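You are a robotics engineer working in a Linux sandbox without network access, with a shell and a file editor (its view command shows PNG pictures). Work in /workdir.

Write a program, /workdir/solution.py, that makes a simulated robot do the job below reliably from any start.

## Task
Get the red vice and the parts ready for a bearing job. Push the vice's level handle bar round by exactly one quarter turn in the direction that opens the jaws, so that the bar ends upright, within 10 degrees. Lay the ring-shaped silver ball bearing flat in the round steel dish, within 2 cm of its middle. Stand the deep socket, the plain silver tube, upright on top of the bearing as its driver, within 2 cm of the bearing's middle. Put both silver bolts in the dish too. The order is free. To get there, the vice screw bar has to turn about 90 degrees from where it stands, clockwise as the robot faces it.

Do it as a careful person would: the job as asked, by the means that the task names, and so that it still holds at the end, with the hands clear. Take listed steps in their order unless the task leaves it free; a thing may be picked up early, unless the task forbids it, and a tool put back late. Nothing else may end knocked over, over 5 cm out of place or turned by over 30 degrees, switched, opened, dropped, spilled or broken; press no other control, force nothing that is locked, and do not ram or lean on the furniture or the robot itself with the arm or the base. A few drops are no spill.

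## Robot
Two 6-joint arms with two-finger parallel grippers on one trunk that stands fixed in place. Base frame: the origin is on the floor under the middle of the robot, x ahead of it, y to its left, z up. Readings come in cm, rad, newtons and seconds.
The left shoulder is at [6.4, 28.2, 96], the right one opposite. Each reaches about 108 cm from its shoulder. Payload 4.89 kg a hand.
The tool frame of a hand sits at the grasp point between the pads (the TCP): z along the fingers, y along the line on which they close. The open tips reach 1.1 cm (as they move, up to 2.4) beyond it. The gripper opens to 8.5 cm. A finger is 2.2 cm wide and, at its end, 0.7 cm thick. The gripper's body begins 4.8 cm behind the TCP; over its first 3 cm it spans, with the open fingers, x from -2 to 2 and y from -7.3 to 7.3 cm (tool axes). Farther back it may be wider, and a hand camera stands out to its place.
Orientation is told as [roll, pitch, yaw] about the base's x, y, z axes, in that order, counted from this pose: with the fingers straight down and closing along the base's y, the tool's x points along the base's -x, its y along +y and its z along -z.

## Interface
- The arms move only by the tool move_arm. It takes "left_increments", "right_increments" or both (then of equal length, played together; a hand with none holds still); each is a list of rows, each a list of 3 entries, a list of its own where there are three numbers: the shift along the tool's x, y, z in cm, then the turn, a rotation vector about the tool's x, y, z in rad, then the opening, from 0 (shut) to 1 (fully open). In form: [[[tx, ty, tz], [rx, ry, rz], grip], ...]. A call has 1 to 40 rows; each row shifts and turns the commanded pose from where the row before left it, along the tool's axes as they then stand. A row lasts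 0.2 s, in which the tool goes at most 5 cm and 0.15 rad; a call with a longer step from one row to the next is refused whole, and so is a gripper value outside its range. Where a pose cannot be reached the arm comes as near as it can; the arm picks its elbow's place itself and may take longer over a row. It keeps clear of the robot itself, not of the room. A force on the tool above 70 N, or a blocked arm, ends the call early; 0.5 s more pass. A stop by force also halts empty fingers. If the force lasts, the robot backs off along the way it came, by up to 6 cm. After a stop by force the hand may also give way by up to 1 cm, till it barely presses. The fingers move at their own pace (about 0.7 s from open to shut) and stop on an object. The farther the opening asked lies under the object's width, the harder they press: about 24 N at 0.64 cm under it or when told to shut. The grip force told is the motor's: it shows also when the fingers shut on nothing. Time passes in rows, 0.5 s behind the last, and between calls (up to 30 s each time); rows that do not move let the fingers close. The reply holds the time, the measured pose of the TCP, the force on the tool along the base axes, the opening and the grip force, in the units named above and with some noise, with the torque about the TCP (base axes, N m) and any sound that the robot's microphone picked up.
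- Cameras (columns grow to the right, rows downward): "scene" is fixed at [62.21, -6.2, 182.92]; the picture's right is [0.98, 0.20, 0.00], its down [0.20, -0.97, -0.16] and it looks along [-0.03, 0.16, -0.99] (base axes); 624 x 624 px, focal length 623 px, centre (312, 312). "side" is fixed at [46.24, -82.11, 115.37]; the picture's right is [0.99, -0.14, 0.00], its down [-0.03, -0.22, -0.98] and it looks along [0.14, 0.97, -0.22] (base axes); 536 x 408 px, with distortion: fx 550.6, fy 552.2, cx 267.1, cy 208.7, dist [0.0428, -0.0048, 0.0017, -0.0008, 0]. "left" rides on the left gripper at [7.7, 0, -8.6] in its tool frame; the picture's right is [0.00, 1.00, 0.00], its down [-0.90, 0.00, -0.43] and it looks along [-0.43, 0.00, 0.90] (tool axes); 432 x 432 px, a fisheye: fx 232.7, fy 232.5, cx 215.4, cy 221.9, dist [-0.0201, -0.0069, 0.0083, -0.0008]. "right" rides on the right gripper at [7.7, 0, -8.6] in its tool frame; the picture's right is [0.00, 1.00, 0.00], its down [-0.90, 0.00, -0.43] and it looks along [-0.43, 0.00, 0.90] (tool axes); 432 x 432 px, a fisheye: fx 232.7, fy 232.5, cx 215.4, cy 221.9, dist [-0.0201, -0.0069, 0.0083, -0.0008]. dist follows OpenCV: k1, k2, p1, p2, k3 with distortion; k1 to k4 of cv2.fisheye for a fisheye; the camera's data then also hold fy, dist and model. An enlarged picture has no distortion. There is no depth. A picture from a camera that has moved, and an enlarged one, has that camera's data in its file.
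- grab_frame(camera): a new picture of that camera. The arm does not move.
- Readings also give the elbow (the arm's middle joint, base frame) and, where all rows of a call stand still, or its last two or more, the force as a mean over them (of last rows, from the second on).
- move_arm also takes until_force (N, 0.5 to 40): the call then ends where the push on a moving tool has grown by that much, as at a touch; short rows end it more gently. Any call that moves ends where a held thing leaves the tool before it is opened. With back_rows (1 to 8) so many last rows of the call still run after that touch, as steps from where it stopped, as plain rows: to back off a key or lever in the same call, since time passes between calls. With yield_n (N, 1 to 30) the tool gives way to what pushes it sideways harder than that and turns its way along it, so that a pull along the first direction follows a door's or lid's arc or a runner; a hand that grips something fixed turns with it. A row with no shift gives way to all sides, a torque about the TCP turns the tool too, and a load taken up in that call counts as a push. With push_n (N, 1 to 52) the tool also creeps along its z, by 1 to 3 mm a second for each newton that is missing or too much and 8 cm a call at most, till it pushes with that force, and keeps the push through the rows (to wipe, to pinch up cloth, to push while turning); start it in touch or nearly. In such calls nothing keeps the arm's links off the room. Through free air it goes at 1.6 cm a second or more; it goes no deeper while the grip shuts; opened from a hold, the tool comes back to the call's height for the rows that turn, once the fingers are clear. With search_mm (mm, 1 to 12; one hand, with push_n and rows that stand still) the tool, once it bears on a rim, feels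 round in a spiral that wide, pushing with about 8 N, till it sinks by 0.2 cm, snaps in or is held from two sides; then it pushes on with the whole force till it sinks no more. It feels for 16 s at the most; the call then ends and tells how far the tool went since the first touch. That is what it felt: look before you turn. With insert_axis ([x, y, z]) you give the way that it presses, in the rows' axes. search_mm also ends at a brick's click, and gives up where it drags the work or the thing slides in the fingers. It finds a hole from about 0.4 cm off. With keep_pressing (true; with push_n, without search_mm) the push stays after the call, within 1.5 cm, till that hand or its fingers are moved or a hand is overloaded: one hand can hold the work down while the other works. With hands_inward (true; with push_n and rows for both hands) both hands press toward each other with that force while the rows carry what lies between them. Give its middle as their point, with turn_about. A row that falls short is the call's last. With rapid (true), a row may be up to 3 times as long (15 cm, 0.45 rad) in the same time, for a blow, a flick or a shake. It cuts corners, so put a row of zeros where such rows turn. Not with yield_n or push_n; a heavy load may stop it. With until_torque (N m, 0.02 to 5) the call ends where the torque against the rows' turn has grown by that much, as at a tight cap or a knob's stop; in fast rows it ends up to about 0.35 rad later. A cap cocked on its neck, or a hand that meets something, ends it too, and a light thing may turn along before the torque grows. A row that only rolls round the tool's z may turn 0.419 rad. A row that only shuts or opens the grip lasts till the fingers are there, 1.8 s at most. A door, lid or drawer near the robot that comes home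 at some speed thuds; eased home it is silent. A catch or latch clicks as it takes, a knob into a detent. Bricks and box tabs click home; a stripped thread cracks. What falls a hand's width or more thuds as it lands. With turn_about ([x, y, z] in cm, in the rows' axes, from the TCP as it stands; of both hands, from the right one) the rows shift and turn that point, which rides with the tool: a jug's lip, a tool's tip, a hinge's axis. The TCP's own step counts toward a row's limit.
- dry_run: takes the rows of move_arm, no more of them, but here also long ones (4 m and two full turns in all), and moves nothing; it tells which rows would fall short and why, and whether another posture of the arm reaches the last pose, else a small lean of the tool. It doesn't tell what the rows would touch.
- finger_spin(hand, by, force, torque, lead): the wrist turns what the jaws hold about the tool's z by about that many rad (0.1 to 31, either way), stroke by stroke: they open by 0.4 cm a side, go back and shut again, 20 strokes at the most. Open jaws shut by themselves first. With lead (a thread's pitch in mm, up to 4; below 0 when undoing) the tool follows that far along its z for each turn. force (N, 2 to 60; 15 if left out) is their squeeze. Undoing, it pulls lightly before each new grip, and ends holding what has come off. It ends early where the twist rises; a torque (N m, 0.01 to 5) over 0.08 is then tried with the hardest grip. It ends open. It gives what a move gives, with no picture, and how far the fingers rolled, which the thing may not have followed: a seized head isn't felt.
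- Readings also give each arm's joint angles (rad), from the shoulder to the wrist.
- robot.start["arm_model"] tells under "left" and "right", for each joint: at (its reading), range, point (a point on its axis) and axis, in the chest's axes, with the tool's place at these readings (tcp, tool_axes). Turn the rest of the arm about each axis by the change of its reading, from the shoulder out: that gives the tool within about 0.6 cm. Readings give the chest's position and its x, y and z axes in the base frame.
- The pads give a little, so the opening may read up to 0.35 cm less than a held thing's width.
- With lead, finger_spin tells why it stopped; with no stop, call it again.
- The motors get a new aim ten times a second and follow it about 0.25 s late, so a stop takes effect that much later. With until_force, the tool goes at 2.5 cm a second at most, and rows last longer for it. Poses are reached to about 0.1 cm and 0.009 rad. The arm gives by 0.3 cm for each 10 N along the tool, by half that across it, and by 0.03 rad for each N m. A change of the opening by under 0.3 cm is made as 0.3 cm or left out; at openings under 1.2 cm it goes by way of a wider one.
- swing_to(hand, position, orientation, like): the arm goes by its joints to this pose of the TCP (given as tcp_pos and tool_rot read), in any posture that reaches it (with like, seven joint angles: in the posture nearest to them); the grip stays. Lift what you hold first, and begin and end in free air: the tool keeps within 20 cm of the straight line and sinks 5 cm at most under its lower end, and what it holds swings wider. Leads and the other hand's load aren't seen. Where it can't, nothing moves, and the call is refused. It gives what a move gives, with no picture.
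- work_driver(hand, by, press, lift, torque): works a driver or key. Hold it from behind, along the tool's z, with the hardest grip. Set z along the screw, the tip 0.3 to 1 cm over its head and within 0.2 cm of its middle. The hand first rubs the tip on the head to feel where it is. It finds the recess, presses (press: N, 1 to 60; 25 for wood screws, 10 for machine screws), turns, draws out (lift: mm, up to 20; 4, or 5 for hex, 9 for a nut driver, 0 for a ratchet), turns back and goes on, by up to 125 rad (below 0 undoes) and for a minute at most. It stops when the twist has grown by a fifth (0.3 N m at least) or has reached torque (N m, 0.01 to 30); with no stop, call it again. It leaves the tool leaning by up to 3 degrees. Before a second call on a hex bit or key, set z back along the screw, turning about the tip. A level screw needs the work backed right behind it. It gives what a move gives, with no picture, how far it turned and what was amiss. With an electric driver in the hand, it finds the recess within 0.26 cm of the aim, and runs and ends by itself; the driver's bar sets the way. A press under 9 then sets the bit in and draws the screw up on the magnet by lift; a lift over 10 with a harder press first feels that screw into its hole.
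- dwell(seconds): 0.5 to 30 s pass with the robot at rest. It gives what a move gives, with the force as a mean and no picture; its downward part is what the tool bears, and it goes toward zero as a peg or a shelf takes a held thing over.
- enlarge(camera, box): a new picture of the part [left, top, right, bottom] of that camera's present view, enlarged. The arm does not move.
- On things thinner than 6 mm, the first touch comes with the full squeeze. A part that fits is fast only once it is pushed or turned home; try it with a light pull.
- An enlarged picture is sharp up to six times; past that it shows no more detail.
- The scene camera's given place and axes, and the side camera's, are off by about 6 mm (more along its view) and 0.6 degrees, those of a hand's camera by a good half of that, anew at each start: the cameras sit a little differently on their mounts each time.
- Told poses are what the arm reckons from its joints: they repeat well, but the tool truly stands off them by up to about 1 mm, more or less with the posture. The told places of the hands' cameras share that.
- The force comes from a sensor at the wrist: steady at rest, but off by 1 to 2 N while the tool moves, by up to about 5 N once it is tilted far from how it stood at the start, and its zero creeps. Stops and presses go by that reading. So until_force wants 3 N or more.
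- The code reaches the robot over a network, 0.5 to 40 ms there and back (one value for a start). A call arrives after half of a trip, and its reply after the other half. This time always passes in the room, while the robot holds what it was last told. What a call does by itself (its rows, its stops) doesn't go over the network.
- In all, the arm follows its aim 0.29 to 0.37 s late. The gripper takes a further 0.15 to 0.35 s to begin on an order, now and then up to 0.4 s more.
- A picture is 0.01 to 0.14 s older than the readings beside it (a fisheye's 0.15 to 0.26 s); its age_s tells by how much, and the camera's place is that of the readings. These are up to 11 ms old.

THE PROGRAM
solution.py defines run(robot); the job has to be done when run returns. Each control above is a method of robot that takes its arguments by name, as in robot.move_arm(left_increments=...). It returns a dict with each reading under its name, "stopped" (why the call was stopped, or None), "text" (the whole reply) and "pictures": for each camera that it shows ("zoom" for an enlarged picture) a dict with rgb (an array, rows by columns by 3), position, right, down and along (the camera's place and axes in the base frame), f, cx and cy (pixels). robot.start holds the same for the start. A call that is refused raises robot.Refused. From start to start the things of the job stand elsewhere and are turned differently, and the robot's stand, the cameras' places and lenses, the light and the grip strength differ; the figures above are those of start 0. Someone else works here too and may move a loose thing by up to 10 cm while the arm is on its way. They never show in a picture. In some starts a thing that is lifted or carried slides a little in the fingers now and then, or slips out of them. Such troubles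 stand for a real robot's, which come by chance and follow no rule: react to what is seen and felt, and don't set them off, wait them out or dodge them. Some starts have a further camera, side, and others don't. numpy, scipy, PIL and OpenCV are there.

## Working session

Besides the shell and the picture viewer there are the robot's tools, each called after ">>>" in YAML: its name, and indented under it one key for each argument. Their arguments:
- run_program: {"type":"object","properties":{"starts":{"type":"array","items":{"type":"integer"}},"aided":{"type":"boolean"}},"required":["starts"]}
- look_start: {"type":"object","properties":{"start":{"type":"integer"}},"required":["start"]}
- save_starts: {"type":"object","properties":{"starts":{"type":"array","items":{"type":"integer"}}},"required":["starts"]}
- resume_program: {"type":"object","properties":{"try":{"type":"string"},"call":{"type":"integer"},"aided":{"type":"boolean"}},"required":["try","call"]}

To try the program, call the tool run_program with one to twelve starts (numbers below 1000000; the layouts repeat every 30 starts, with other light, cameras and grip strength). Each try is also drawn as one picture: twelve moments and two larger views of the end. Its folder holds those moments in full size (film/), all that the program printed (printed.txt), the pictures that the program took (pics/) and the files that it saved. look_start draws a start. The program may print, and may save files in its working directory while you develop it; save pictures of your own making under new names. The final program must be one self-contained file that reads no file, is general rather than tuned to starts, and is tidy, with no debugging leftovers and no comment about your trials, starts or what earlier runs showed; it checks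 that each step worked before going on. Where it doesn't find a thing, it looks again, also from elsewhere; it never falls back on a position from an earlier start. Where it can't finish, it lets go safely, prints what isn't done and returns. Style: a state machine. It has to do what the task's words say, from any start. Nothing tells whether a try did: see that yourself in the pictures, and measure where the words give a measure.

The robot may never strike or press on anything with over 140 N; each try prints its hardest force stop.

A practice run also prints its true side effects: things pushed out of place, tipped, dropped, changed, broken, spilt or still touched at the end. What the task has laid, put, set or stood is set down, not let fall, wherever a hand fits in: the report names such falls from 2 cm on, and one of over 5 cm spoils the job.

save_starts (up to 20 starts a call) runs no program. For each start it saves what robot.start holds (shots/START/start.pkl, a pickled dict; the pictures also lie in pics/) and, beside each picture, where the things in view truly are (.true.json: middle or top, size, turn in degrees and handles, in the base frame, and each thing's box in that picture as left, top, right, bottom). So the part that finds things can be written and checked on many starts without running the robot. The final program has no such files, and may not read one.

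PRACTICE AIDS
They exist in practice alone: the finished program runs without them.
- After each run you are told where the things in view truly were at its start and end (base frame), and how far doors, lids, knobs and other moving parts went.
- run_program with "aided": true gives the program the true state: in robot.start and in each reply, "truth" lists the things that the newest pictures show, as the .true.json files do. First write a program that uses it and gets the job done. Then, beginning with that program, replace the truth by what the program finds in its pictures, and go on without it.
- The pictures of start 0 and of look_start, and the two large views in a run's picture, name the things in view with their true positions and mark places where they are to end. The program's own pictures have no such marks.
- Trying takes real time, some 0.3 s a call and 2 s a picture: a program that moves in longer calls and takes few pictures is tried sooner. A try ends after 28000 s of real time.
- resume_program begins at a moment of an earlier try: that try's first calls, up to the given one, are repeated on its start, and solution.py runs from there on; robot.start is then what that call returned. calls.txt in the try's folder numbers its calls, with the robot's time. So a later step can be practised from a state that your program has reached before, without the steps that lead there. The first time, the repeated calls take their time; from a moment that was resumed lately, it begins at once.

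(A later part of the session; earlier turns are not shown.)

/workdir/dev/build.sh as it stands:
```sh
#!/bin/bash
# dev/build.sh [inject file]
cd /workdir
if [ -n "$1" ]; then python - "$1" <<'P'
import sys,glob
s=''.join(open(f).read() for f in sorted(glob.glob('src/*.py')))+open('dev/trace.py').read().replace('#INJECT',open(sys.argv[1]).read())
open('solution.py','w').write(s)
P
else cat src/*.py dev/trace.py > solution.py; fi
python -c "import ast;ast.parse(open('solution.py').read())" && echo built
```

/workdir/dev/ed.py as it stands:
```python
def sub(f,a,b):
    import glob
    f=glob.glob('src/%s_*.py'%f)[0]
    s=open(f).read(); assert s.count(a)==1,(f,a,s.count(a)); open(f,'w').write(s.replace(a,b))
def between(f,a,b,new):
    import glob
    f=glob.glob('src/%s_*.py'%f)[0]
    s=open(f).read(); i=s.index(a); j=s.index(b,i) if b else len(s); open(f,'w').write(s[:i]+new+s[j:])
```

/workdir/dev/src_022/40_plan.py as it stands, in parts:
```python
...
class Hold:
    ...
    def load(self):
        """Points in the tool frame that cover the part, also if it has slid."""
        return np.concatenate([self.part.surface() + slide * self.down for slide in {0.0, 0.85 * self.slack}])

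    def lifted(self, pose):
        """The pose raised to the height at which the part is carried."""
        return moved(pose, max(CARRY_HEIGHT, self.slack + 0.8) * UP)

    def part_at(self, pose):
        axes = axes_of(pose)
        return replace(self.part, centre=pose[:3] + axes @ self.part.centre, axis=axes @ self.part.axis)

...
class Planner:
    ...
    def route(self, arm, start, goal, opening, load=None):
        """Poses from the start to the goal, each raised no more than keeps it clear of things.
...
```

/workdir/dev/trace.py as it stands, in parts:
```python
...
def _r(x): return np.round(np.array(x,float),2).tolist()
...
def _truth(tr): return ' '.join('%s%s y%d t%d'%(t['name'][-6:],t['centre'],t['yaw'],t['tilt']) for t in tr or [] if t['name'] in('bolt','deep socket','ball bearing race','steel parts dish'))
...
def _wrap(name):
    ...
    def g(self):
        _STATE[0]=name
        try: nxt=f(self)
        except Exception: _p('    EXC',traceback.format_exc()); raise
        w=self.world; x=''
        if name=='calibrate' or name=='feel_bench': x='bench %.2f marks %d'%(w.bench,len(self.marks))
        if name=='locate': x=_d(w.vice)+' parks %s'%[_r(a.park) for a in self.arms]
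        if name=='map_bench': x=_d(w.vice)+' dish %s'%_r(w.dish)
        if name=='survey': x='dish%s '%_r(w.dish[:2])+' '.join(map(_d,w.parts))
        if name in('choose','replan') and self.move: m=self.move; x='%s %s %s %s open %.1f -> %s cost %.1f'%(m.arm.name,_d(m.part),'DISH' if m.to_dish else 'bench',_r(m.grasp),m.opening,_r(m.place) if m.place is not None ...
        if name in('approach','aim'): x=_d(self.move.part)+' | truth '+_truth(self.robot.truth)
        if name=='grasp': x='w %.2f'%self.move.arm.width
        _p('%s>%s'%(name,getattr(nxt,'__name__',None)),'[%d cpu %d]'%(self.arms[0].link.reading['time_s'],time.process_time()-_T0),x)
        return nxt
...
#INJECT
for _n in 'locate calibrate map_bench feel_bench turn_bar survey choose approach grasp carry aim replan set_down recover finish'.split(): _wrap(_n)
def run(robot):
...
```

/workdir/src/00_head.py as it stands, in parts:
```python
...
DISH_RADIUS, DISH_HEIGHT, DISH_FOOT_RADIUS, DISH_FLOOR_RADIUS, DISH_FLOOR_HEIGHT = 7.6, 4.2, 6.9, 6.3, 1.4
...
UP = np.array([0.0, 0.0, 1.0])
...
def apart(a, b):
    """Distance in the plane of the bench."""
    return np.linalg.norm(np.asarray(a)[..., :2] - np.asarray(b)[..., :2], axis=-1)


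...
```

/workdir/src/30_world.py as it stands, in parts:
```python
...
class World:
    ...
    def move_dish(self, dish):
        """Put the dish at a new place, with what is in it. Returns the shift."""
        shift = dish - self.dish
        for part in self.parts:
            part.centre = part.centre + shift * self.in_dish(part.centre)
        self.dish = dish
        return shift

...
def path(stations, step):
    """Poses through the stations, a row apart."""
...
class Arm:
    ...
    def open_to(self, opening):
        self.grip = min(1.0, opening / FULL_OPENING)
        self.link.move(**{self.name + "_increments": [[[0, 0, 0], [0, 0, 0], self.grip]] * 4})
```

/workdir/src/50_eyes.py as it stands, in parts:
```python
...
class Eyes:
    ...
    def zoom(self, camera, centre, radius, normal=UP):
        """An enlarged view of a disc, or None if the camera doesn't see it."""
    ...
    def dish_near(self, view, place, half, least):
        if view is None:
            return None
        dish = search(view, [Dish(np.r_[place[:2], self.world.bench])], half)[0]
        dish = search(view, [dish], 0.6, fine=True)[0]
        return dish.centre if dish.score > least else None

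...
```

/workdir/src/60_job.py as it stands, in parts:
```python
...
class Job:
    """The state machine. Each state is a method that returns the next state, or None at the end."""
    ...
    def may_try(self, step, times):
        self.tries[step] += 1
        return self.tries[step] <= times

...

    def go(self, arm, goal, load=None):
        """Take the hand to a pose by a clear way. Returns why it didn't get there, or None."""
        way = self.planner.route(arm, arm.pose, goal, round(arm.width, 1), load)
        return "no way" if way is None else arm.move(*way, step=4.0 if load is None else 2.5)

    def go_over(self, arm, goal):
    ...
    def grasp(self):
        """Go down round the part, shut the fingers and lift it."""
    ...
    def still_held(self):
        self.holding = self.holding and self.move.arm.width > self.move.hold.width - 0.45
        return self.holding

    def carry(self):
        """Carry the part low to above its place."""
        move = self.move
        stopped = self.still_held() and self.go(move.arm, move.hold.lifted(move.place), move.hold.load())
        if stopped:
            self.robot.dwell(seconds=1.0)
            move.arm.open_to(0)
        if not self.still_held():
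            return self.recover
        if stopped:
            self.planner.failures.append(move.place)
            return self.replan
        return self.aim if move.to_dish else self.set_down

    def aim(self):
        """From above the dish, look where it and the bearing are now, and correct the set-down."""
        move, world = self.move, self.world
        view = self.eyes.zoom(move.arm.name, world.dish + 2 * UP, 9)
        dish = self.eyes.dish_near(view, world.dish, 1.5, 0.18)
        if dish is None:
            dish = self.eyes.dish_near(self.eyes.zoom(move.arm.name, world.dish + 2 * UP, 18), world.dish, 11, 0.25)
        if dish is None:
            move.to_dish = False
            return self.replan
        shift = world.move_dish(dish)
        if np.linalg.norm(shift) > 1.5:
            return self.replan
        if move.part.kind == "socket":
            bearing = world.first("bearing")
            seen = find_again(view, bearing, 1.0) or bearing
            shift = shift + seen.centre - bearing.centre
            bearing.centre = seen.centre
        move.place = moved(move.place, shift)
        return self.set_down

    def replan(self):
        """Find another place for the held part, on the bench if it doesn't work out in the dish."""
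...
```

```bash
cd /workdir; cat > /tmp/e.py <<'E'
import sys; sys.path.insert(0,'dev')
from ed import *
between('60','    def carry(self):','    def aim(self):','''    def carry(self):
        """Carry the part low to above its place; a bolt over the dish's rim a step at a time."""
        move, arm = self.move, self.move.arm
        if not self.still_held():
            return self.recover
        way = self.planner.route(arm, arm.pose, move.hold.lifted(move.place), round(arm.width, 1), move.hold.load())
        pause = self.step_over_rim(way) if way and move.to_dish and move.part.kind == "bolt" else None
        stopped = way is None or arm.move(*way[:pause], step=2.5)
        if stopped:
            self.robot.dwell(seconds=1.0)
            arm.open_to(0)
        if not self.still_held():
            return self.recover
        if stopped:
            self.planner.failures.append(move.place)
            return self.replan
        if pause:
            return self.check_rim
        return self.aim if move.to_dish else self.set_down

    def step_over_rim(self, way):
        """How many poses of the way take the part a step farther in over the rim; None if there is no such step."""
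        out = apart([self.move.hold.part_at(pose).centre for pose in way[:-2]], self.world.dish)
        steps = np.flatnonzero((out > 4) & (out < min(DISH_RADIUS + 0.7, out[0] - 1)))
        return steps[0] + 1 if len(steps) else None

    def check_rim(self):
        """A bolt that has swung down in the fingers catches on the rim. If the dish has moved, take the bolt back."""
        move, world = self.move, self.world
        dish = self.eyes.dish_near(self.eyes.zoom(move.arm.name, world.dish + 2 * UP, 12), world.dish, 4.5, 0.2)
        if dish is not None and apart(dish, world.dish) > 1.2 and self.may_try("rim", 3):
            world.move_dish(dish)
            move.to_dish, move.place = False, move.grasp
        return self.carry

''')
sub('60','''    def go(self, arm, goal, load=None):
        """Take the hand to a pose by a clear way. Returns why it didn't get there, or None."""
        way = self.planner.route(arm, arm.pose, goal, round(arm.width, 1), load)
        return "no way" if way is None else arm.move(*way, step=4.0 if load is None else 2.5)
''','''    def go(self, arm, goal):
        """Take the empty hand to a pose by a clear way. Returns why it didn't get there, or None."""
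        way = self.planner.route(arm, arm.pose, goal, round(arm.width, 1))
        return "no way" if way is None else arm.move(*way)
''')
E
python /tmp/e.py; sed -i "s/grasp carry aim/grasp carry check_rim aim/" dev/trace.py
python - <<'E'
s=open('dev/trace.py').read()
s=s.replace("        if name=='grasp':","        if name=='check_rim': x='dish%s '%_r(w.dish[:2])+'DISH'*self.move.to_dish+' out %.1f'%apart(self.move.hold.part_at(self.move.arm.pose).centre,w.dish)+' | truth '+_truth(self.robot.truth)\n        if name=='grasp':")
open('dev/trace.py','w').write(s)
E
time python dev/seq.py "[(7,100,12),(12,86,19),(17,83,2)]" 2>&1 | tail
```

```text
7 100 12 ok   rbo_1 lbo>4 lbo>6 lbe>3 rso_1 lso>1 64s
12 86 19 ok   lbo>4 lbo>2 lbe>2 rso_1 lso>0 29s
17 83 2 ok   lbo>1 lbo>1 lbe>1 rso>2 14s
real	2m0.056s
user	1m43.453s
sys	0m1.061s
```

```bash
cd /workdir; dev/build.sh
```

```text
built
```

>>> run_program:
  starts: [82,83,24,28]
  aided: true

```text
start 82: the program ran to its end; ended at 423 s after 199 calls; force stops 0; side effects: none; picture: runs/027_start82/film.png
truly, at the start (base frame, cm): vice screw bar middle [50.9, -26.9, 84.6], turned to 0.0 degrees (shut 0.0, open 200.0); ball bearing race middle [48.9, -61.8, 80.6], turned -136.0 degrees; steel parts dish middle [89.6, -41.6, 82.1], turned -148.0 degrees; deep socket middle [58.7, -64.8, 83.0], turned 19.0 degrees; bolt middle [63.9, -58.7, 80.9], turned -68.0 degrees; bolt middle [36.7, -58.2, 80.9], turned 133.0 degrees; bench grinder plug middle [70.2, -21.5, 88.5], turned 45.0 degrees; vice jaw middle [56.2, -32.1, 87.0], slid to 0.0 (shut 0.0, open 8.0); bench grinder cord middle [77.9, -22.9, 81.2]; shop scale middle [78.1, -84.5, 101.0], turned 135.0 degrees; shop scale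 tare button middle [84.0, -70.1, 86.4], slid to -0.0 (shut 0.0, open 0.2)
truly, at the end (base frame, cm): vice screw bar middle [50.8, -26.8, 84.6], turned to 89.5 degrees (shut 0.0, open 200.0); ball bearing race middle [89.6, -41.5, 82.0], turned -89.0 degrees; steel parts dish middle [89.6, -41.6, 82.1], turned -148.0 degrees; deep socket middle [89.6, -41.5, 85.6], turned 19.0 degrees; bolt middle [86.3, -43.6, 82.3], turned -61.0 degrees; bolt middle [93.2, -39.8, 82.3], turned 117.0 degrees
truly, parts that move: vice screw bar turns from 0 (shut) to 200 (open) degrees: 0 at the start, 0 to 89.5 on the way, 89.5 at the end; vice jaw slides from 0 (shut) to 80 (open) mm: 0 at the start, 0 to 1.5 on the way, 1.5 at the end; shop scale tare button slides from 0 (shut) to 2 (open) mm: -0 at the start, -0 to -0 on the way, -0 at the end; bench grinder wheels turns from 0 (shut) to 180 (open) degrees: 0 at the start, 0 to 0 on the way, 0 at the end
The job is done.

start 83: the program ran to its end; ended at 493 s after 240 calls; force stops 0; side effects: none; picture: runs/027_start83/film.png
truly, at the start (base frame, cm): vice screw bar middle [72.0, 15.0, 84.6], turned to 0.0 degrees (shut 0.0, open 200.0); ball bearing race middle [68.7, -6.9, 80.6], turned -175.0 degrees; steel parts dish middle [80.3, -17.6, 82.1], turned -93.0 degrees; deep socket middle [51.8, 0.6, 83.0], turned -162.0 degrees; bolt middle [33.9, -21.5, 80.9], turned 51.0 degrees; bolt middle [45.2, 1.4, 80.9], turned -168.0 degrees; shop scale tare button middle [64.9, -39.0, 86.4], slid to -0.0 (shut 0.0, open 0.2); shop scale middle [50.5, -45.0, 101.0], turned 90.0 degrees; vice jaw middle [72.0, 7.5, 87.0], slid to 0.0 (shut 0.0, open 8.0); bench grinder plug middle [89.5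, 5.2, 88.5], turned 0.0 degrees
truly, at the end (base frame, cm): vice screw bar middle [72.0, 15.2, 84.6], turned to 91.3 degrees (shut 0.0, open 200.0); ball bearing race middle [80.4, -17.6, 82.0], turned 148.0 degrees; steel parts dish middle [80.3, -17.6, 82.1], turned -93.0 degrees; deep socket middle [80.3, -17.4, 85.6], turned -158.0 degrees; bolt middle [80.2, -13.8, 82.3], turned -164.0 degrees; bolt middle [81.1, -20.9, 82.3], turned -167.0 degrees; shop scale middle [50.5, -45.0, 101.0], turned 90.0 degrees; shop scale tare button middle [64.9, -39.0, 86.4], slid to -0.0 (shut 0.0, open 0.2)
truly, parts that move: vice screw bar turns from 0 (shut) to 200 (open) degrees: 0 at the start, 0 to 91.3 on the way, 91.3 at the end; shop scale tare button slides from 0 (shut) to 2 (open) mm: -0 at the start, -0 to -0 on the way, -0 at the end; vice jaw slides from 0 (shut) to 80 (open) mm: 0 at the start, 0 to 1.5 on the way, 1.5 at the end; bench grinder wheels turns from 0 (shut) to 180 (open) degrees: 0 at the start, 0 to 0 on the way, 0 at the end
The job is done.

start 24: the program ran to its end; ended at 490 s after 246 calls; force stops 0; side effects: none; picture: runs/027_start24/film.png
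truly, at the start (base frame, cm): vice screw bar middle [55.0, 12.0, 84.6], turned to 0.0 degrees (shut 0.0, open 200.0); ball bearing race middle [84.3, -1.2, 80.6], turned -66.0 degrees; steel parts dish middle [91.6, 27.7, 82.1], turned 159.0 degrees; deep socket middle [61.9, -19.2, 83.0], turned 0.0 degrees; bolt middle [81.2, -26.0, 80.9], turned -65.0 degrees; bolt middle [87.9, -13.6, 80.9], turned -100.0 degrees; bench grinder plug middle [64.9, 29.5, 88.5], turned 90.0 degrees; bench grinder wheels middle [83.0, 50.0, 92.5], turned to 0.0 degrees (shut 0.0, open 180.0); bench grinder cord middle [71.3, 33.9, 81.2]; vice jaw middle [62.5, 12.0, 87.0], slid to 0.0 (shut 0.0, open 8.0)
truly, at the end (base frame, cm): vice screw bar middle [54.8, 12.0, 84.6], turned to 91.3 degrees (shut 0.0, open 200.0); ball bearing race middle [91.3, 28.1, 82.0], turned 43.0 degrees; steel parts dish middle [91.6, 27.7, 82.1], turned 159.0 degrees; deep socket middle [91.3, 28.2, 85.6], turned 15.0 degrees; bolt middle [95.0, 26.6, 82.3], turned 53.0 degrees; bolt middle [90.5, 31.2, 82.3], turned 23.0 degrees; bench grinder plug middle [64.9, 29.5, 88.5], turned 90.0 degrees
truly, parts that move: vice screw bar turns from 0 (shut) to 200 (open) degrees: 0 at the start, 0 to 91.3 on the way, 91.3 at the end; bench grinder wheels turns from 0 (shut) to 180 (open) degrees: 0 at the start, 0 to 0 on the way, 0 at the end; vice jaw slides from 0 (shut) to 80 (open) mm: 0 at the start, 0 to 1.5 on the way, 1.5 at the end; shop scale tare button slides from 0 (shut) to 2 (open) mm: -0 at the start, -0 to -0 on the way, -0 at the end
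The job is done.

start 28: the program ran to its end; ended at 386 s after 191 calls; force stops 0; side effects: none; picture: runs/027_start28/film.png
truly, at the start (base frame, cm): vice screw bar middle [55.0, 17.0, 84.6], turned to 0.0 degrees (shut 0.0, open 200.0); ball bearing race middle [87.3, -16.9, 80.6], turned -109.0 degrees; steel parts dish middle [82.9, 18.7, 82.1], turned -99.0 degrees; deep socket middle [72.5, -1.5, 83.0], turned -133.0 degrees; bolt middle [90.1, 0.8, 80.9], turned 26.0 degrees; bolt middle [79.4, 4.3, 80.9], turned -1.0 degrees; vice jaw middle [62.5, 17.0, 87.0], slid to 0.0 (shut 0.0, open 8.0); bench grinder plug middle [64.9, 34.5, 88.5], turned 90.0 degrees; bench grinder cord middle [71.3, 38.9, 81.2]
truly, at the end (base frame, cm): vice screw bar middle [54.8, 17.0, 84.6], turned to 89.9 degrees (shut 0.0, open 200.0); ball bearing race middle [83.0, 18.6, 82.0], turned 26.0 degrees; steel parts dish middle [82.9, 18.7, 82.1], turned -99.0 degrees; deep socket middle [83.0, 18.7, 85.6], turned -133.0 degrees; bolt middle [83.8, 15.1, 82.3], turned 11.0 degrees; bolt middle [82.1, 22.0, 82.3], turned 16.0 degrees; bench grinder plug middle [64.9, 34.5, 88.5], turned 90.0 degrees
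truly, parts that move: vice screw bar turns from 0 (shut) to 200 (open) degrees: 0 at the start, 0 to 89.9 on the way, 89.9 at the end; vice jaw slides from 0 (shut) to 80 (open) mm: 0 at the start, 0 to 1.5 on the way, 1.5 at the end; bench grinder wheels turns from 0 (shut) to 180 (open) degrees: 0 at the start, 0 to 0 on the way, 0 at the end; shop scale tare button slides from 0 (shut) to 2 (open) mm: -0 at the start, -0 to -0 on the way, -0 at the end
The job is done.
```

```bash
cd /workdir; python dev/brief.py '027_*'; grep -h -B1 "^check_rim" runs/027_*/log.txt | grep -v "^--" | sed -E 's/\| truth.*(s dish\[[^]]*\]).*/\1/' | cut -c1-120
```

```text
027_start24 cali(80.00) T1.48 feel(79.99) turn_bar>turn_bar | l bolt DISH 4.7 T0.97 | l bolt DISH 4.1 T0.78 | l bearing DISH 1.4 grasp>survey | l bearing DISH 4.1 T0.95 | l socket DISH 0.2 T0.94 choose>finish finish>None[468 cpu 198]
    The job is done.
027_start28 cali(80.24) T1.19 feel(79.93) turn_bar>turn_bar | l bolt DISH 1.2 grasp>survey | l bolt DISH 1.5 T0.78 | l bolt DISH 1.6 T0.95 | l bearing DISH 2.5 T0.98 | l socket DISH 0.1 T0.86 choose>finish finish>None[386 cpu 94]
    The job is done.
027_start82 cali(80.25) T1.25 feel(80.01) turn_bar>turn_bar | r bolt DISH 1.4 T0.82 | r bolt DISH 1.2 grasp>survey | r bolt DISH 1.6 T0.98 | r bearing DISH 0.4 <slip> | r bearing DISH 0.4 T0.9 | r socket DISH 0.0 T0.97 choose>finish finish>None[422 cpu 101]
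    The job is done.
027_start83 cali(79.98) T1.57 feel(80.05) turn_bar>turn_bar | l bolt DISH 1.8 T0.72 | l bolt DISH 2.9 T0.98 | l bearing DISH 2.1 grasp>survey | l bearing DISH 1.3 T1.01 | l socket DISH 0.7 T0.96 choose>finish finish>None[492 cpu 185]
    The job is done.
      pic41 fine dish[91.63, 27.76, 79.99] s0.46
check_rim>carry [174 cpu 52] dish[91.43, 27.76] DISH out 7.0 s dish[91.6, 27.7, 82.1]
      pic42 fine dish[91.64, 27.9, 79.99] s0.43
check_rim>carry [176 cpu 52] dish[91.43, 27.76] DISH out 5.3 s dish[91.6, 27.7, 82.1]
      pic65 fine dish[91.44, 27.77, 79.99] s0.48
check_rim>carry [258 cpu 93] dish[91.44, 27.77] DISH out 7.0 s dish[91.6, 27.7, 82.1]
      pic66 fine dish[91.54, 27.97, 79.99] s0.52
check_rim>carry [260 cpu 93] dish[91.44, 27.77] DISH out 5.8 s dish[91.6, 27.7, 82.1]
      pic67 fine dish[91.44, 27.85, 79.99] s0.48
check_rim>carry [261 cpu 93] dish[91.44, 27.77] DISH out 4.3 s dish[91.6, 27.7, 82.1]
      pic47 fine dish[83.0, 18.66, 79.93] s0.48
check_rim>carry [194 cpu 52] dish[83.0, 18.46] DISH out 7.0 s dish[82.9, 18.7, 82.1]
      pic48 fine dish[83.0, 18.76, 79.93] s0.41
check_rim>carry [196 cpu 52] dish[83.0, 18.46] DISH out 5.3 s dish[82.9, 18.7, 82.1]
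      pic56 fine dish[83.0, 18.56, 79.93] s0.55
check_rim>carry [240 cpu 58] dish[83.0, 18.46] DISH out 8.2 s dish[82.9, 18.7, 82.1]
      pic57 fine dish[83.0, 18.76, 79.93] s0.50
check_rim>carry [241 cpu 58] dish[83.0, 18.46] DISH out 7.0 s dish[82.9, 18.7, 82.1]
      pic58 fine dish[83.0, 18.62, 79.93] s0.43
check_rim>carry [243 cpu 59] dish[83.0, 18.46] DISH out 5.3 s dish[82.9, 18.7, 82.1]
      pic44 fine dish[89.63, -41.66, 80.01] s0.62
check_rim>carry [193 cpu 60] dish[89.53, -41.66] DISH out 7.5 s dish[89.6, -41.6, 82.1]
      pic45 fine dish[89.73, -41.66, 80.01] s0.52
check_rim>carry [194 cpu 60] dish[89.53, -41.66] DISH out 5.5 s dish[89.6, -41.6, 82.1]
      pic68 fine dish[89.58, -41.72, 80.01] s0.39
check_rim>carry [284 cpu 89] dish[89.53, -41.66] DISH out 7.9 s dish[89.6, -41.6, 82.1]
      pic69 fine dish[89.69, -41.61, 80.01] s0.51
check_rim>carry [285 cpu 89] dish[89.53, -41.66] DISH out 6.0 s dish[89.6, -41.6, 82.1]
      pic70 fine dish[89.63, -41.66, 80.01] s0.53
check_rim>carry [288 cpu 90] dish[89.53, -41.66] DISH out 4.4 s dish[89.6, -41.6, 82.1]
      pic46 fine dish[80.25, -17.43, 80.05] s0.35
check_rim>carry [208 cpu 71] dish[80.25, -17.49] DISH out 7.5 s dish[80.3, -17.6, 82.1]
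      pic47 fine dish[80.3, -17.44, 80.05] s0.36
check_rim>carry [210 cpu 72] dish[80.25, -17.49] DISH out 6.0 s dish[80.3, -17.6, 82.1]
      pic48 fine dish[80.3, -17.43, 80.05] s0.41
check_rim>carry [212 cpu 72] dish[80.25, -17.49] DISH out 4.8 s dish[80.3, -17.6, 82.1]
      pic76 fine dish[80.25, -17.43, 80.05] s0.36
check_rim>carry [295 cpu 113] dish[80.25, -17.49] DISH out 7.8 s dish[80.3, -17.6, 82.1]
      pic77 fine dish[80.3, -17.49, 80.05] s0.37
check_rim>carry [297 cpu 114] dish[80.25, -17.49] DISH out 6.3 s dish[80.3, -17.6, 82.1]
      pic78 fine dish[80.31, -17.49, 80.05] s0.41
check_rim>carry [299 cpu 114] dish[80.25, -17.49] DISH out 5.1 s dish[80.3, -17.6, 82.1]
```

```bash
cd /workdir; for d in runs/027_*; do echo $d; grep -v "^      pic" $d/log.txt | grep -B4 -A1 "^grasp>survey" | cut -c1-330; done
```

```text
runs/027_start24
set_down>survey [275 cpu 94] 
survey>choose [280 cpu 119] dish[91.45, 27.77] bolt[94.7, 26.92, 82.24] h-123 s0.42 bearing[84.16, -1.1, 80.59] h0 s0.78 socket[61.81, -19.12, 82.99] h0 s0.79 bolt[90.47, 31.39, 82.24] h-157 s0.23
choose>approach [280 cpu 120] left bearing[84.16, -1.1, 80.59] h0 s0.78 DISH [84.11, -1.27, 82.54, 0.0, 0.09, -1.83] open 5.7 -> [91.57, 27.65, 83.94, 0.0, 0.09, -0.79] cost 1.4
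approach>grasp [314 cpu 120] bearing[84.31, -1.15, 80.59] h0 s0.62 | truth g race[84.3, -1.2, 80.6] y-66 t0 s dish[91.6, 27.7, 82.1] y159 t0 socket[61.9, -19.2, 83.0] y0 t0 bolt[95.0, 26.6, 82.3] y53 t0 bolt[90.5, 31.2, 82.3] y23 t0
grasp>survey [326 cpu 120] w 5.72
survey>choose [331 cpu 147] dish[91.45, 27.77] bolt[94.7, 26.92, 82.24] h-123 s0.42 socket[61.81, -19.12, 82.99] h0 s0.79 bearing[84.01, -8.5, 80.59] h0 s0.72 bolt[90.47, 31.39, 82.24] h-157 s0.23
runs/027_start28
turn_bar>survey [123 cpu 25] 
survey>choose [126 cpu 29] dish[83.0, 18.46] bolt[79.48, 4.18, 80.78] h180 s0.61 bolt[90.18, 0.68, 80.78] h-153 s0.50 socket[72.57, -1.67, 82.93] h0 s0.71 bearing[87.23, -17.17, 80.53] h0 s0.70
choose>approach [126 cpu 42] left bolt[79.48, 4.18, 80.78] h180 s0.61 DISH [79.48, 4.18, 82.58, 0.0, 0.0, -0.0] open 2.7 -> [82.19, 21.47, 84.06, 0.21, 0.0, 0.26] cost 1.2
approach>grasp [150 cpu 43] bolt[79.53, 4.28, 80.78] h180 s0.33 | truth g race[87.3, -16.9, 80.6] y-109 t0 s dish[82.9, 18.7, 82.1] y-99 t0 socket[72.5, -1.5, 83.0] y-133 t0 bolt[90.1, 0.8, 80.9] y26 t0 bolt[79.4, 4.3, 80.9] y-1 t0
grasp>survey [162 cpu 43] w 2.67
survey>choose [167 cpu 47] dish[83.0, 18.46] bolt[88.23, 5.48, 80.78] h-177 s0.63 bolt[90.18, 0.68, 80.78] h-153 s0.49 socket[72.57, -1.67, 82.93] h0 s0.71 bearing[87.23, -17.17, 80.53] h0 s0.70
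runs/027_start82
set_down>survey [208 cpu 60] 
survey>choose [213 cpu 65] dish[89.53, -41.66] bolt[86.33, -43.61, 82.26] h119 s0.45 bearing[48.87, -61.83, 80.61] h0 s0.82 socket[58.64, -64.78, 83.01] h0 s0.73 bolt[36.59, -58.16, 80.86] h-47 s0.61
choose>approach [213 cpu 67] right bolt[36.59, -58.16, 80.86] h-47 s0.61 DISH [36.7, -58.29, 82.74, 0.0, 0.09, -0.82] open 2.7 -> [91.84, -39.58, 84.22, 0.21, 0.09, -0.79] cost 1.2
approach>grasp [226 cpu 67] bolt[36.59, -58.11, 80.86] h-47 s0.54 | truth g race[48.9, -61.8, 80.6] y-136 t0 s dish[89.6, -41.6, 82.1] y-148 t0 socket[58.7, -64.8, 83.0] y19 t0 bolt[86.3, -43.6, 82.3] y-61 t0 bolt[36.7, -58.2, 80.9] y133 t0
grasp>survey [237 cpu 67] w 2.69
survey>choose [241 cpu 85] dish[89.53, -41.66] bolt[86.33, -43.61, 82.26] h119 s0.45 bearing[48.87, -61.83, 80.61] h0 s0.82 socket[58.64, -64.78, 83.01] h0 s0.73 bolt[30.36, -61.8, 80.86] h-50 s0.65
runs/027_start83
set_down>survey [313 cpu 114] 
survey>choose [319 cpu 147] dish[80.25, -17.49] bolt[80.2, -13.59, 82.3] h16 s0.48 bearing[68.65, -6.78, 80.65] h0 s0.81 socket[51.77, 0.68, 83.05] h0 s0.75 bolt[81.05, -20.69, 82.3] h13 s0.40
choose>approach [319 cpu 148] left bearing[68.65, -6.78, 80.65] h0 s0.81 DISH [68.65, -7.33, 82.72, 0.0, -0.26, 1.57] open 5.7 -> [80.11, -16.95, 84.12, 0.0, -0.26, -1.31] cost 2.1
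approach>grasp [360 cpu 148] bearing[68.6, -6.78, 80.65] h0 s0.60 | truth g race[68.7, -6.9, 80.6] y-175 t0 s dish[80.3, -17.6, 82.1] y-93 t0 socket[51.8, 0.6, 83.0] y-162 t0 bolt[80.2, -13.8, 82.3] y-164 t0 bolt[81.1, -20.9, 82.3] y-167 t0
grasp>survey [372 cpu 148] w 5.69
survey>choose [378 cpu 179] dish[80.25, -17.49] bolt[80.2, -13.64, 82.3] h16 s0.47 socket[51.77, 0.68, 83.05] h0 s0.75 bearing[66.55, -15.78, 80.65] h0 s0.78 bolt[81.05, -20.69, 82.3] h13 s0.40
```

```bash
cd /workdir; cat > dev/inj_low.py <<'E'
_carry=Job.carry
def _low(self):
    m=self.move
    if m.to_dish and m.part.kind=='bolt' and not self.tries['rim'] and not hasattr(self,'done_inj'):
        real=self.planner.route
        def route(*a):
            way=np.array(real(*a))
            near=np.array([apart(m.hold.part_at(p).centre,self.world.dish)<13 for p in way]); near[-2:]=False
            way[near,2]=np.minimum(way[near,2],m.grasp[2]+2.4); return list(way)
        self.planner.route=route
        try: n=_carry(self)
        finally: del self.planner.route
        if n.__name__!='check_rim': self.done_inj=True
        return n
    return _carry(self)
Job.carry=_low
E
dev/build.sh dev/inj_low.py
```

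```text
built
```

>>> run_program:
  starts: [112,33]
  aided: true

```text
start 112: the program ran to its end; ended at 934 s after 494 calls; force stops 0; side effects: none; picture: runs/028_start112/film.png
truly, at the start (base frame, cm): vice screw bar middle [50.9, -26.9, 84.6], turned to 0.0 degrees (shut 0.0, open 200.0); ball bearing race middle [48.9, -61.8, 80.6], turned -136.0 degrees; steel parts dish middle [89.6, -41.6, 82.1], turned -148.0 degrees; deep socket middle [58.7, -64.8, 83.0], turned 19.0 degrees; bolt middle [63.9, -58.7, 80.9], turned -68.0 degrees; bolt middle [36.7, -58.2, 80.9], turned 133.0 degrees; vice jaw middle [56.2, -32.1, 87.0], slid to 0.0 (shut 0.0, open 8.0); bench grinder plug middle [70.2, -21.5, 88.5], turned 45.0 degrees
truly, at the end (base frame, cm): vice screw bar middle [50.8, -26.8, 84.6], turned to 89.4 degrees (shut 0.0, open 200.0); ball bearing race middle [89.1, -40.8, 82.0], turned -67.0 degrees; steel parts dish middle [89.6, -40.5, 82.1], turned -165.0 degrees; deep socket middle [88.9, -40.8, 85.6], turned -4.0 degrees; bolt middle [92.0, -38.4, 82.3], turned -51.0 degrees; bolt middle [86.0, -42.1, 82.3], turned 115.0 degrees; vice jaw middle [56.1, -32.0, 87.0], slid to 0.15 (shut 0.0, open 8.0)
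truly, parts that move: vice screw bar turns from 0 (shut) to 200 (open) degrees: 0 at the start, 0 to 89.4 on the way, 89.4 at the end; vice jaw slides from 0 (shut) to 80 (open) mm: 0 at the start, 0 to 1.5 on the way, 1.5 at the end; bench grinder wheels turns from 0 (shut) to 180 (open) degrees: 0 at the start, 0 to 0 on the way, 0 at the end; shop scale tare button slides from 0 (shut) to 2 (open) mm: -0 at the start, -0 to -0 on the way, -0 at the end
The job is done.

start 33: the program ran to its end; ended at 609 s after 254 calls; force stops 0; side effects: none; picture: runs/028_start33/film.png
truly, at the start (base frame, cm): vice screw bar middle [55.0, 7.0, 84.6], turned to 0.0 degrees (shut 0.0, open 200.0); ball bearing race middle [73.1, -31.2, 80.6], turned -21.0 degrees; steel parts dish middle [89.5, 21.0, 82.1], turned 107.0 degrees; deep socket middle [82.7, -26.6, 83.0], turned -86.0 degrees; bolt middle [82.9, -9.5, 80.9], turned 36.0 degrees; bolt middle [72.6, -11.3, 80.9], turned 65.0 degrees; vice jaw middle [62.5, 7.0, 87.0], slid to 0.0 (shut 0.0, open 8.0); bench grinder plug middle [64.8, 24.5, 88.5], turned 90.0 degrees; bench grinder cord middle [71.3, 28.9, 81.2]
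truly, at the end (base frame, cm): vice screw bar middle [54.8, 7.0, 84.6], turned to 90.3 degrees (shut 0.0, open 200.0); ball bearing race middle [89.8, 22.2, 82.0], turned -21.0 degrees; steel parts dish middle [89.6, 22.2, 82.1], turned 107.0 degrees; deep socket middle [89.8, 22.3, 85.6], turned 18.0 degrees; bolt middle [88.9, 25.9, 82.3], turned -168.0 degrees; bolt middle [92.8, 20.4, 82.3], turned 40.0 degrees; bench grinder plug middle [64.8, 24.5, 88.5], turned 90.0 degrees
truly, parts that move: vice screw bar turns from 0 (shut) to 200 (open) degrees: 0 at the start, 0 to 90.3 on the way, 90.3 at the end; vice jaw slides from 0 (shut) to 80 (open) mm: 0 at the start, 0 to 1.5 on the way, 1.5 at the end; bench grinder wheels turns from 0 (shut) to 180 (open) degrees: 0 at the start, 0 to 0 on the way, 0 at the end; shop scale tare button slides from 0 (shut) to 2 (open) mm: -0 at the start, -0 to -0 on the way, -0 at the end
The job is done.
```

```bash
cd /workdir; python dev/brief.py '028_*'; grep -h "^check_rim" runs/028_*/log.txt | sed -E 's/\| truth.*(s dish\[[^]]*\] y[-0-9]*).*/\1/' | cut -c1-120
```

```text
028_start112 cali(79.99) T1.47 feel(79.97) turn_bar>turn_bar | r bolt DISH 1.3 T1.96 | r bolt DISH 1.3 T0.85 | r bolt DISH 1.5 T0.8 | r bearing DISH 0.6 T0.98 | r socket DISH 0.1 T0.94 | r socket DISH 1.7 approach>survey | r socket~ bench 1.5 approach>survey | r socket~ bench 1.8 grasp>survey | r socket~ bench 2.0 grasp>survey | r socket~ bench 3.0 grasp>survey | r socket DISH 1.8 grasp>survey choose>finish finish>None[933 cpu 429]
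    The job is done.
028_start33 cali(80.17) T1.29 feel(79.96) turn_bar>turn_bar | l bolt DISH 1.9 T2.06 | l bolt DISH 1.4 grasp>survey | l bolt DISH 1.8 T1.04 | l bolt DISH 4.2 T0.62 grasp>survey | l bolt DISH 4.7 T0.66 grasp>survey | l bolt DISH 5.4 T0.36 grasp>survey | l bolt DISH 5.5 T0.23 T1.16 | r bearing bench 0.6 T2.0 | l bearing DISH 1.1 T0.89 | l socket DISH 3.5 T0.93 choose>finish finish>None[608 cpu 164]
    The job is done.
check_rim>carry [194 cpu 61] dish[91.36, -40.72]  out 9.5 s dish[91.3, -40.6, 82.1] y-149
check_rim>carry [247 cpu 72] dish[91.26, -40.62] DISH out 7.2 s dish[91.3, -40.6, 82.1] y-149
check_rim>carry [248 cpu 73] dish[91.26, -40.62] DISH out 5.2 s dish[91.3, -40.6, 82.1] y-149
check_rim>carry [299 cpu 86] dish[91.26, -40.62] DISH out 6.9 s dish[91.3, -40.6, 82.1] y-149
check_rim>carry [301 cpu 86] dish[91.26, -40.62] DISH out 5.2 s dish[91.3, -40.6, 82.1] y-149
check_rim>carry [173 cpu 45] dish[89.69, 22.69]  out 9.7 s dish[89.7, 22.2, 82.1] y108
check_rim>carry [282 cpu 86] dish[89.69, 22.44] DISH out 8.1 s dish[89.6, 22.2, 82.1] y108
check_rim>carry [284 cpu 86] dish[89.69, 22.44] DISH out 6.8 s dish[89.6, 22.2, 82.1] y108
check_rim>carry [286 cpu 86] dish[89.69, 22.44] DISH out 5.6 s dish[89.6, 22.2, 82.1] y108
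check_rim>carry [287 cpu 87] dish[89.69, 22.44] DISH out 4.2 s dish[89.6, 22.2, 82.1] y108
check_rim>carry [450 cpu 150] dish[89.69, 22.44] DISH out 7.8 s dish[89.6, 22.2, 82.1] y107
check_rim>carry [451 cpu 150] dish[89.69, 22.44] DISH out 6.2 s dish[89.6, 22.2, 82.1] y107
check_rim>carry [453 cpu 151] dish[89.69, 22.44] DISH out 5.2 s dish[89.6, 22.2, 82.1] y107
```

```bash
cd /workdir; grep -n "socket" runs/028_start112/log.txt | grep -A40 "aim>set_down.*\] socket" | grep -v "^[0-9]*:      pic.*s0\.[0-3]" | cut -c1-300 | head -32; echo; grep -v "^      pic" runs/028_start33/log.txt | sed -n '/^set_down/,$p' | grep -v "^check_rim\|^carry" | sed -E 's/g race.*(s dish)/\1/; s/socket\[[^]]*\] (h0 s0...|y-?[0-9]+ t0)//g' | cut -c1-260 | head -36
```

```text
147:aim>set_down [388 cpu 93] socket[58.71, -64.76, 82.97] h0 s0.75 | truth g race[91.3, -40.7, 82.0] y-45 t0 s dish[91.3, -40.6, 82.1] y-149 t0 socket[91.2, -40.9, 90.1] y19 t0 bolt[93.0, -37.6, 82.3] y-30 t0 bolt[88.8, -43.1, 82.3] y136 t0
153:      pic77 fine socket[91.31, -40.82, 84.37] h0 s0.74
158:      pic83 fine socket[84.28, -70.31, 82.97] h0 s0.41
163:      pic86 fine socket[51.02, -38.11, 82.97] h0 s0.43
167:      pic92 fine socket[91.46, -40.93, 82.97] h0 s0.70
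168:      pic93 fine socket[84.21, -70.21, 82.97] h0 s0.42
173:      pic95 fine socket[91.41, -40.91, 82.97] h0 s0.71

set_down>survey [189 cpu 45] 
survey>choose [195 cpu 51] dish[89.69, 22.44] bolt[72.55, -11.23, 80.81] h-113 s0.51 bearing[73.2, -31.26, 80.56] h0 s0.84  bolt[82.83, -9.27, 80.81] h-140 s0.50
choose>approach [195 cpu 68] left bolt[72.55, -11.23, 80.81] h-113 s0.51 DISH [72.55, -11.23, 82.61, 0.0, 0.0, 1.17] open 2.7 -> [88.13, 25.14, 84.09, 0.21, 0.0, 0.52] cost 1.4
approach>grasp [226 cpu 69] bolt[72.5, -10.93, 80.81] h-113 s0.45 | truth s dish[89.6, 22.2, 82.1] y108 t0  bolt[82.8, -9.4, 80.9] y38 t0 bolt[72.6, -11.3, 80.9] y65 t0
grasp>survey [238 cpu 69] w 2.69
survey>choose [244 cpu 78] dish[89.69, 22.44] bearing[73.2, -31.26, 80.56] h0 s0.84  bolt[82.83, -9.27, 80.81] h-140 s0.50 bolt[74.64, -2.57, 80.81] h-113 s0.57
choose>approach [244 cpu 85] left bolt[82.83, -9.27, 80.81] h-140 s0.50 DISH [82.61, -9.28, 82.83, 0.07, 0.09, -2.44] open 2.7 -> [89.06, 25.45, 84.19, 0.21, 0.09, 0.26] cost 1.8
approach>grasp [267 cpu 85] bolt[82.48, -9.32, 80.81] h-140 s0.53 | truth s dish[89.6, 22.2, 82.1] y108 t0  bolt[82.8, -9.4, 80.9] y38 t0 bolt[74.7, -2.7, 80.9] y63 t0
grasp>carry [278 cpu 86] w 0.96
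aim>set_down [291 cpu 87] bolt[82.48, -9.32, 80.81] h-140 s0.53 | truth s dish[89.6, 22.2, 82.1] y108 t0  bolt[88.7, 25.8, 85.8] y-168 t7 bolt[74.7, -2.7, 80.9] y63 t0
    stop left stopped in row 14 (left hand): TOUCH; the commanded pose now lies on t err [0.02, 0.03, 1.04] w 0.96 F [-1.2, -0.4, 1.7]
set_down>survey [302 cpu 87] 
survey>choose [307 cpu 92] dish[89.74, 22.44] bolt[88.94, 26.04, 82.21] h13 s0.77 bearing[73.2, -31.26, 80.56] h0 s0.84  bolt[74.64, -2.57, 80.81] h-113 s0.56
choose>approach [307 cpu 102] left bolt[74.64, -2.57, 80.81] h-113 s0.56 DISH [74.64, -2.96, 82.9, -0.07, 0.17, -1.97] open 2.7 -> [89.3, 19.38, 84.25, -0.21, 0.17, 0.0] cost 4.2
approach>grasp [330 cpu 103] bolt[74.49, -2.67, 80.81] h-113 s0.52 | truth s dish[89.6, 22.2, 82.1] y107 t0  bolt[88.9, 25.9, 82.3] y-168 t0 bolt[74.7, -2.7, 80.9] y63 t0
    stop left stopped in row 16 (left hand): TOUCH; the commanded pose now lies on t err [0.0, 0.02, 0.62] w 2.75 F [-1.5, -0.4, 1.6]
grasp>survey [338 cpu 103] w 2.72
survey>choose [344 cpu 108] dish[89.69, 22.44] bolt[88.94, 26.04, 82.21] h13 s0.76 bearing[73.2, -31.26, 80.56] h0 s0.84  bolt[74.64, -2.57, 80.81] h-113 s0.56
choose>approach [344 cpu 120] left bolt[74.64, -2.57, 80.81] h-113 s0.56 DISH [74.64, -2.96, 82.9, 0.07, -0.17, 1.17] open 2.7 -> [91.01, 19.17, 84.3, 0.0, -0.17, 0.26] cost 4.7
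approach>grasp [367 cpu 121] bolt[74.59, -2.27, 80.81] h-113 s0.47 | truth s dish[89.6, 22.2, 82.1] y107 t0  bolt[88.9, 25.9, 82.3] y-168 t0 bolt[74.7, -2.7, 80.9] y63 t0
    stop left stopped in row 16 (left hand): TOUCH; the commanded pose now lies on t err [0.06, -0.03, 0.66] w 2.75 F [-1.2, -1.0, 1.7]
grasp>survey [375 cpu 121] w 2.72
survey>choose [381 cpu 125] dish[89.69, 22.44] bolt[88.89, 26.04, 82.21] h13 s0.76 bearing[73.2, -31.26, 80.56] h0 s0.84  bolt[74.64, -2.57, 80.81] h-113 s0.55
choose>approach [381 cpu 137] left bolt[74.64, -2.57, 80.81] h-113 s0.55 DISH [74.4, -3.56, 82.97, 0.07, -0.44, 1.17] open 2.7 -> [91.84, 20.0, 84.36, -0.1, -0.44, 0.79] cost 5.4
approach>grasp [404 cpu 138] bolt[74.64, -2.27, 80.81] h-113 s0.35 | truth s dish[89.6, 22.2, 82.1] y107 t0  bolt[88.9, 25.9, 82.3] y-168 t0 bolt[74.7, -2.7, 80.9] y63 t0
    stop left stopped in row 16 (left hand): TOUCH; the commanded pose now lies on t err [-0.0, -0.05, 0.36] w 2.75 F [-1.6, -0.6, 0.5]
grasp>survey [412 cpu 138] w 2.72
survey>choose [417 cpu 142] dish[89.69, 22.44] bolt[88.94, 26.04, 82.21] h13 s0.76 bearing[73.2, -31.26, 80.56] h0 s0.84  bolt[74.64, -2.57, 80.81] h-113 s0.56
choose>approach [417 cpu 149] left bolt[74.64, -2.57, 80.81] h-113 s0.56 DISH [74.4, -3.56, 82.97, -0.07, 0.44, -1.97] open 2.7 -> [91.84, 20.0, 84.36, 0.1, 0.44, -2.36] cost 5.5
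approach>grasp [436 cpu 150] bolt[74.44, -2.67, 80.81] h-115 s0.54 | truth s dish[89.6, 22.2, 82.1] y107 t0  bolt[88.9, 25.9, 82.3] y-168 t0 bolt[74.7, -2.7, 80.9] y63 t0
    stop left stopped in row 16 (left hand): TOUCH; the commanded pose now lies on t err [-0.06, 0.0, 0.23] w 2.72 F [-1.5, -0.2, 1.5]
grasp>carry [446 cpu 150] w 0.99
aim>set_down [456 cpu 151] bolt[74.44, -2.67, 80.81] h-115 s0.54 | truth s dish[89.6, 22.2, 82.1] y107 t0  bolt[88.9, 25.9, 82.3] y-168 t0 bolt[92.9, 20.5, 85.6] y39 t9
    stop left stopped in row 14 (left hand): TOUCH; the commanded pose now lies on t err [0.04, 0.04, 1.16] w 0.96 F [-1.6, -0.6, 1.2]
set_down>survey [468 cpu 151] 
survey>choose [474 cpu 153] dish[89.69, 22.44] bolt[88.94, 26.04, 82.21] h13 s0.76 bolt[92.84, 20.69, 82.21] h-140 s0.62 bearing[73.2, -31.26, 80.56] h0 s0.84 
```

```bash
cd /workdir; sed -n '147,$p' runs/028_start112/log.txt | grep -v "^      pic.*s0\.[012]" | grep -v "rough" | cut -c1-290 | head -60
```

```text
aim>set_down [388 cpu 93] socket[58.71, -64.76, 82.97] h0 s0.75 | truth g race[91.3, -40.7, 82.0] y-45 t0 s dish[91.3, -40.6, 82.1] y-149 t0 socket[91.2, -40.9, 90.1] y19 t0 bolt[93.0, -37.6, 82.3] y-30 t0 bolt[88.8, -43.1, 82.3] y136 t0
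    stop right stopped in row 7 (right hand): TOUCH; the commanded pose now lies on t err [-0.0, -0.0, 0.94] w 2.48 F [1.2, -0.1, 0.0]
set_down>survey [406 cpu 93] 
      pic76 fine dish[91.26, -40.62, 79.97] s0.73
      pic77 fine bearing[91.41, -40.92, 81.97] h0 s0.56
      pic77 fine socket[91.31, -40.82, 84.37] h0 s0.74
      pic77 fine bolt[88.71, -43.07, 82.22] h-43 s0.60
      pic77 fine bolt[93.16, -37.62, 82.22] h153 s0.53
      pic78 fine socket[58.6, -43.28, 82.97] h0 s0.34
      pic83 fine socket[84.28, -70.31, 82.97] h0 s0.41
      pic84 fine socket[57.75, -26.01, 82.97] h0 s0.33
      pic84 fine socket[60.4, -28.71, 82.97] h0 s0.30
      pic86 fine socket[51.02, -38.11, 82.97] h0 s0.43
      pic92 fine socket[91.46, -40.93, 82.97] h0 s0.70
      pic93 fine socket[84.21, -70.21, 82.97] h0 s0.42
      pic94 fine socket[57.8, -25.98, 82.97] h0 s0.33
      pic95 fine socket[91.41, -40.91, 82.97] h0 s0.71
      pic97 fine socket[92.01, -9.73, 82.97] h0 s0.35
      pic97 fine socket~[91.21, -39.37, 83.9] h-86 s0.31
      pic97 fine socket~[91.61, -37.47, 83.9] h80 s0.31
      pic97 fine socket~[89.51, -40.92, 83.9] h0 s0.30
      pic97 fine socket~[70.7, -20.23, 81.22] h47 s0.36
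      pic97 fine socket~[69.0, -22.03, 81.22] h-134 s0.32
      pic97 fine socket~[70.68, -20.23, 81.22] h47 s0.38
      pic97 fine socket~[68.93, -21.98, 81.22] h43 s0.33
      pic97 fine socket~[89.56, -11.58, 81.22] h-130 s0.47
      pic97 fine socket~[88.16, -13.18, 81.22] h-130 s0.32
      pic99 fine socket[50.13, -41.98, 82.97] h0 s0.37
      pic99 fine socket[51.35, -40.85, 82.97] h0 s0.31
      pic100 fine socket[57.07, -25.04, 82.97] h0 s0.34
      pic100 fine socket[61.21, -30.92, 82.97] h0 s0.30
      pic100 fine socket[65.93, -30.69, 82.97] h0 s0.32
      pic101 fine socket[57.02, -25.06, 82.97] h0 s0.38
      pic101 fine socket[50.22, -41.88, 82.97] h0 s0.35
      pic101 fine socket[48.92, -32.76, 82.97] h0 s0.32
      pic102 fine socket[73.84, -35.32, 82.97] h0 s0.31
      pic103 fine socket[57.0, -25.06, 82.97] h0 s0.36
      pic105 fine socket[92.13, -9.09, 82.97] h0 s0.31
      pic105 fine socket~[47.42, -39.62, 81.22] h-46 s0.49
      pic105 fine socket~[49.62, -43.98, 81.22] h-87 s0.42
      pic105 fine socket~[51.42, -45.18, 81.22] h50 s0.33
      pic105 fine socket~[61.86, -35.47, 81.22] h36 s0.35
      pic105 fine socket~[61.0, -28.83, 81.22] h-137 s0.31
      pic105 fine socket~[47.34, -39.51, 81.22] h133 s0.55
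      pic105 fine socket~[54.09, -32.26, 81.22] h43 s0.36
      pic107 fine socket[48.54, -40.84, 82.97] h0 s0.33
      pic108 fine socket[84.48, -40.88, 82.97] h0 s0.31
      pic109 fine socket[57.71, -25.83, 82.97] h0 s0.35
      pic109 fine socket[59.64, -29.9, 82.97] h0 s0.33
      pic109 fine socket[66.43, -31.26, 82.97] h0 s0.31
      pic111 fine socket[48.59, -40.81, 82.97] h0 s0.38
      pic111 fine socket[48.4, -35.07, 82.97] h0 s0.31
      pic112 fine socket[74.78, -36.26, 82.97] h0 s0.46
      pic113 fine socket[57.57, -25.86, 82.97] h0 s0.34
      pic114 fine socket[87.39, -33.92, 82.97] h0 s0.49
      pic114 fine socket[87.89, -38.59, 82.97] h0 s0.33
      pic115 fine socket~[83.28, -40.38, 81.22] h100 s0.33
      pic115 fine socket~[59.41, -33.51, 81.22] h29 s0.38
      pic115 fine socket~[80.95, -40.76, 81.22] h-19 s0.35
      pic115 fine socket~[82.95, -40.26, 81.22] h-77 s0.32
```

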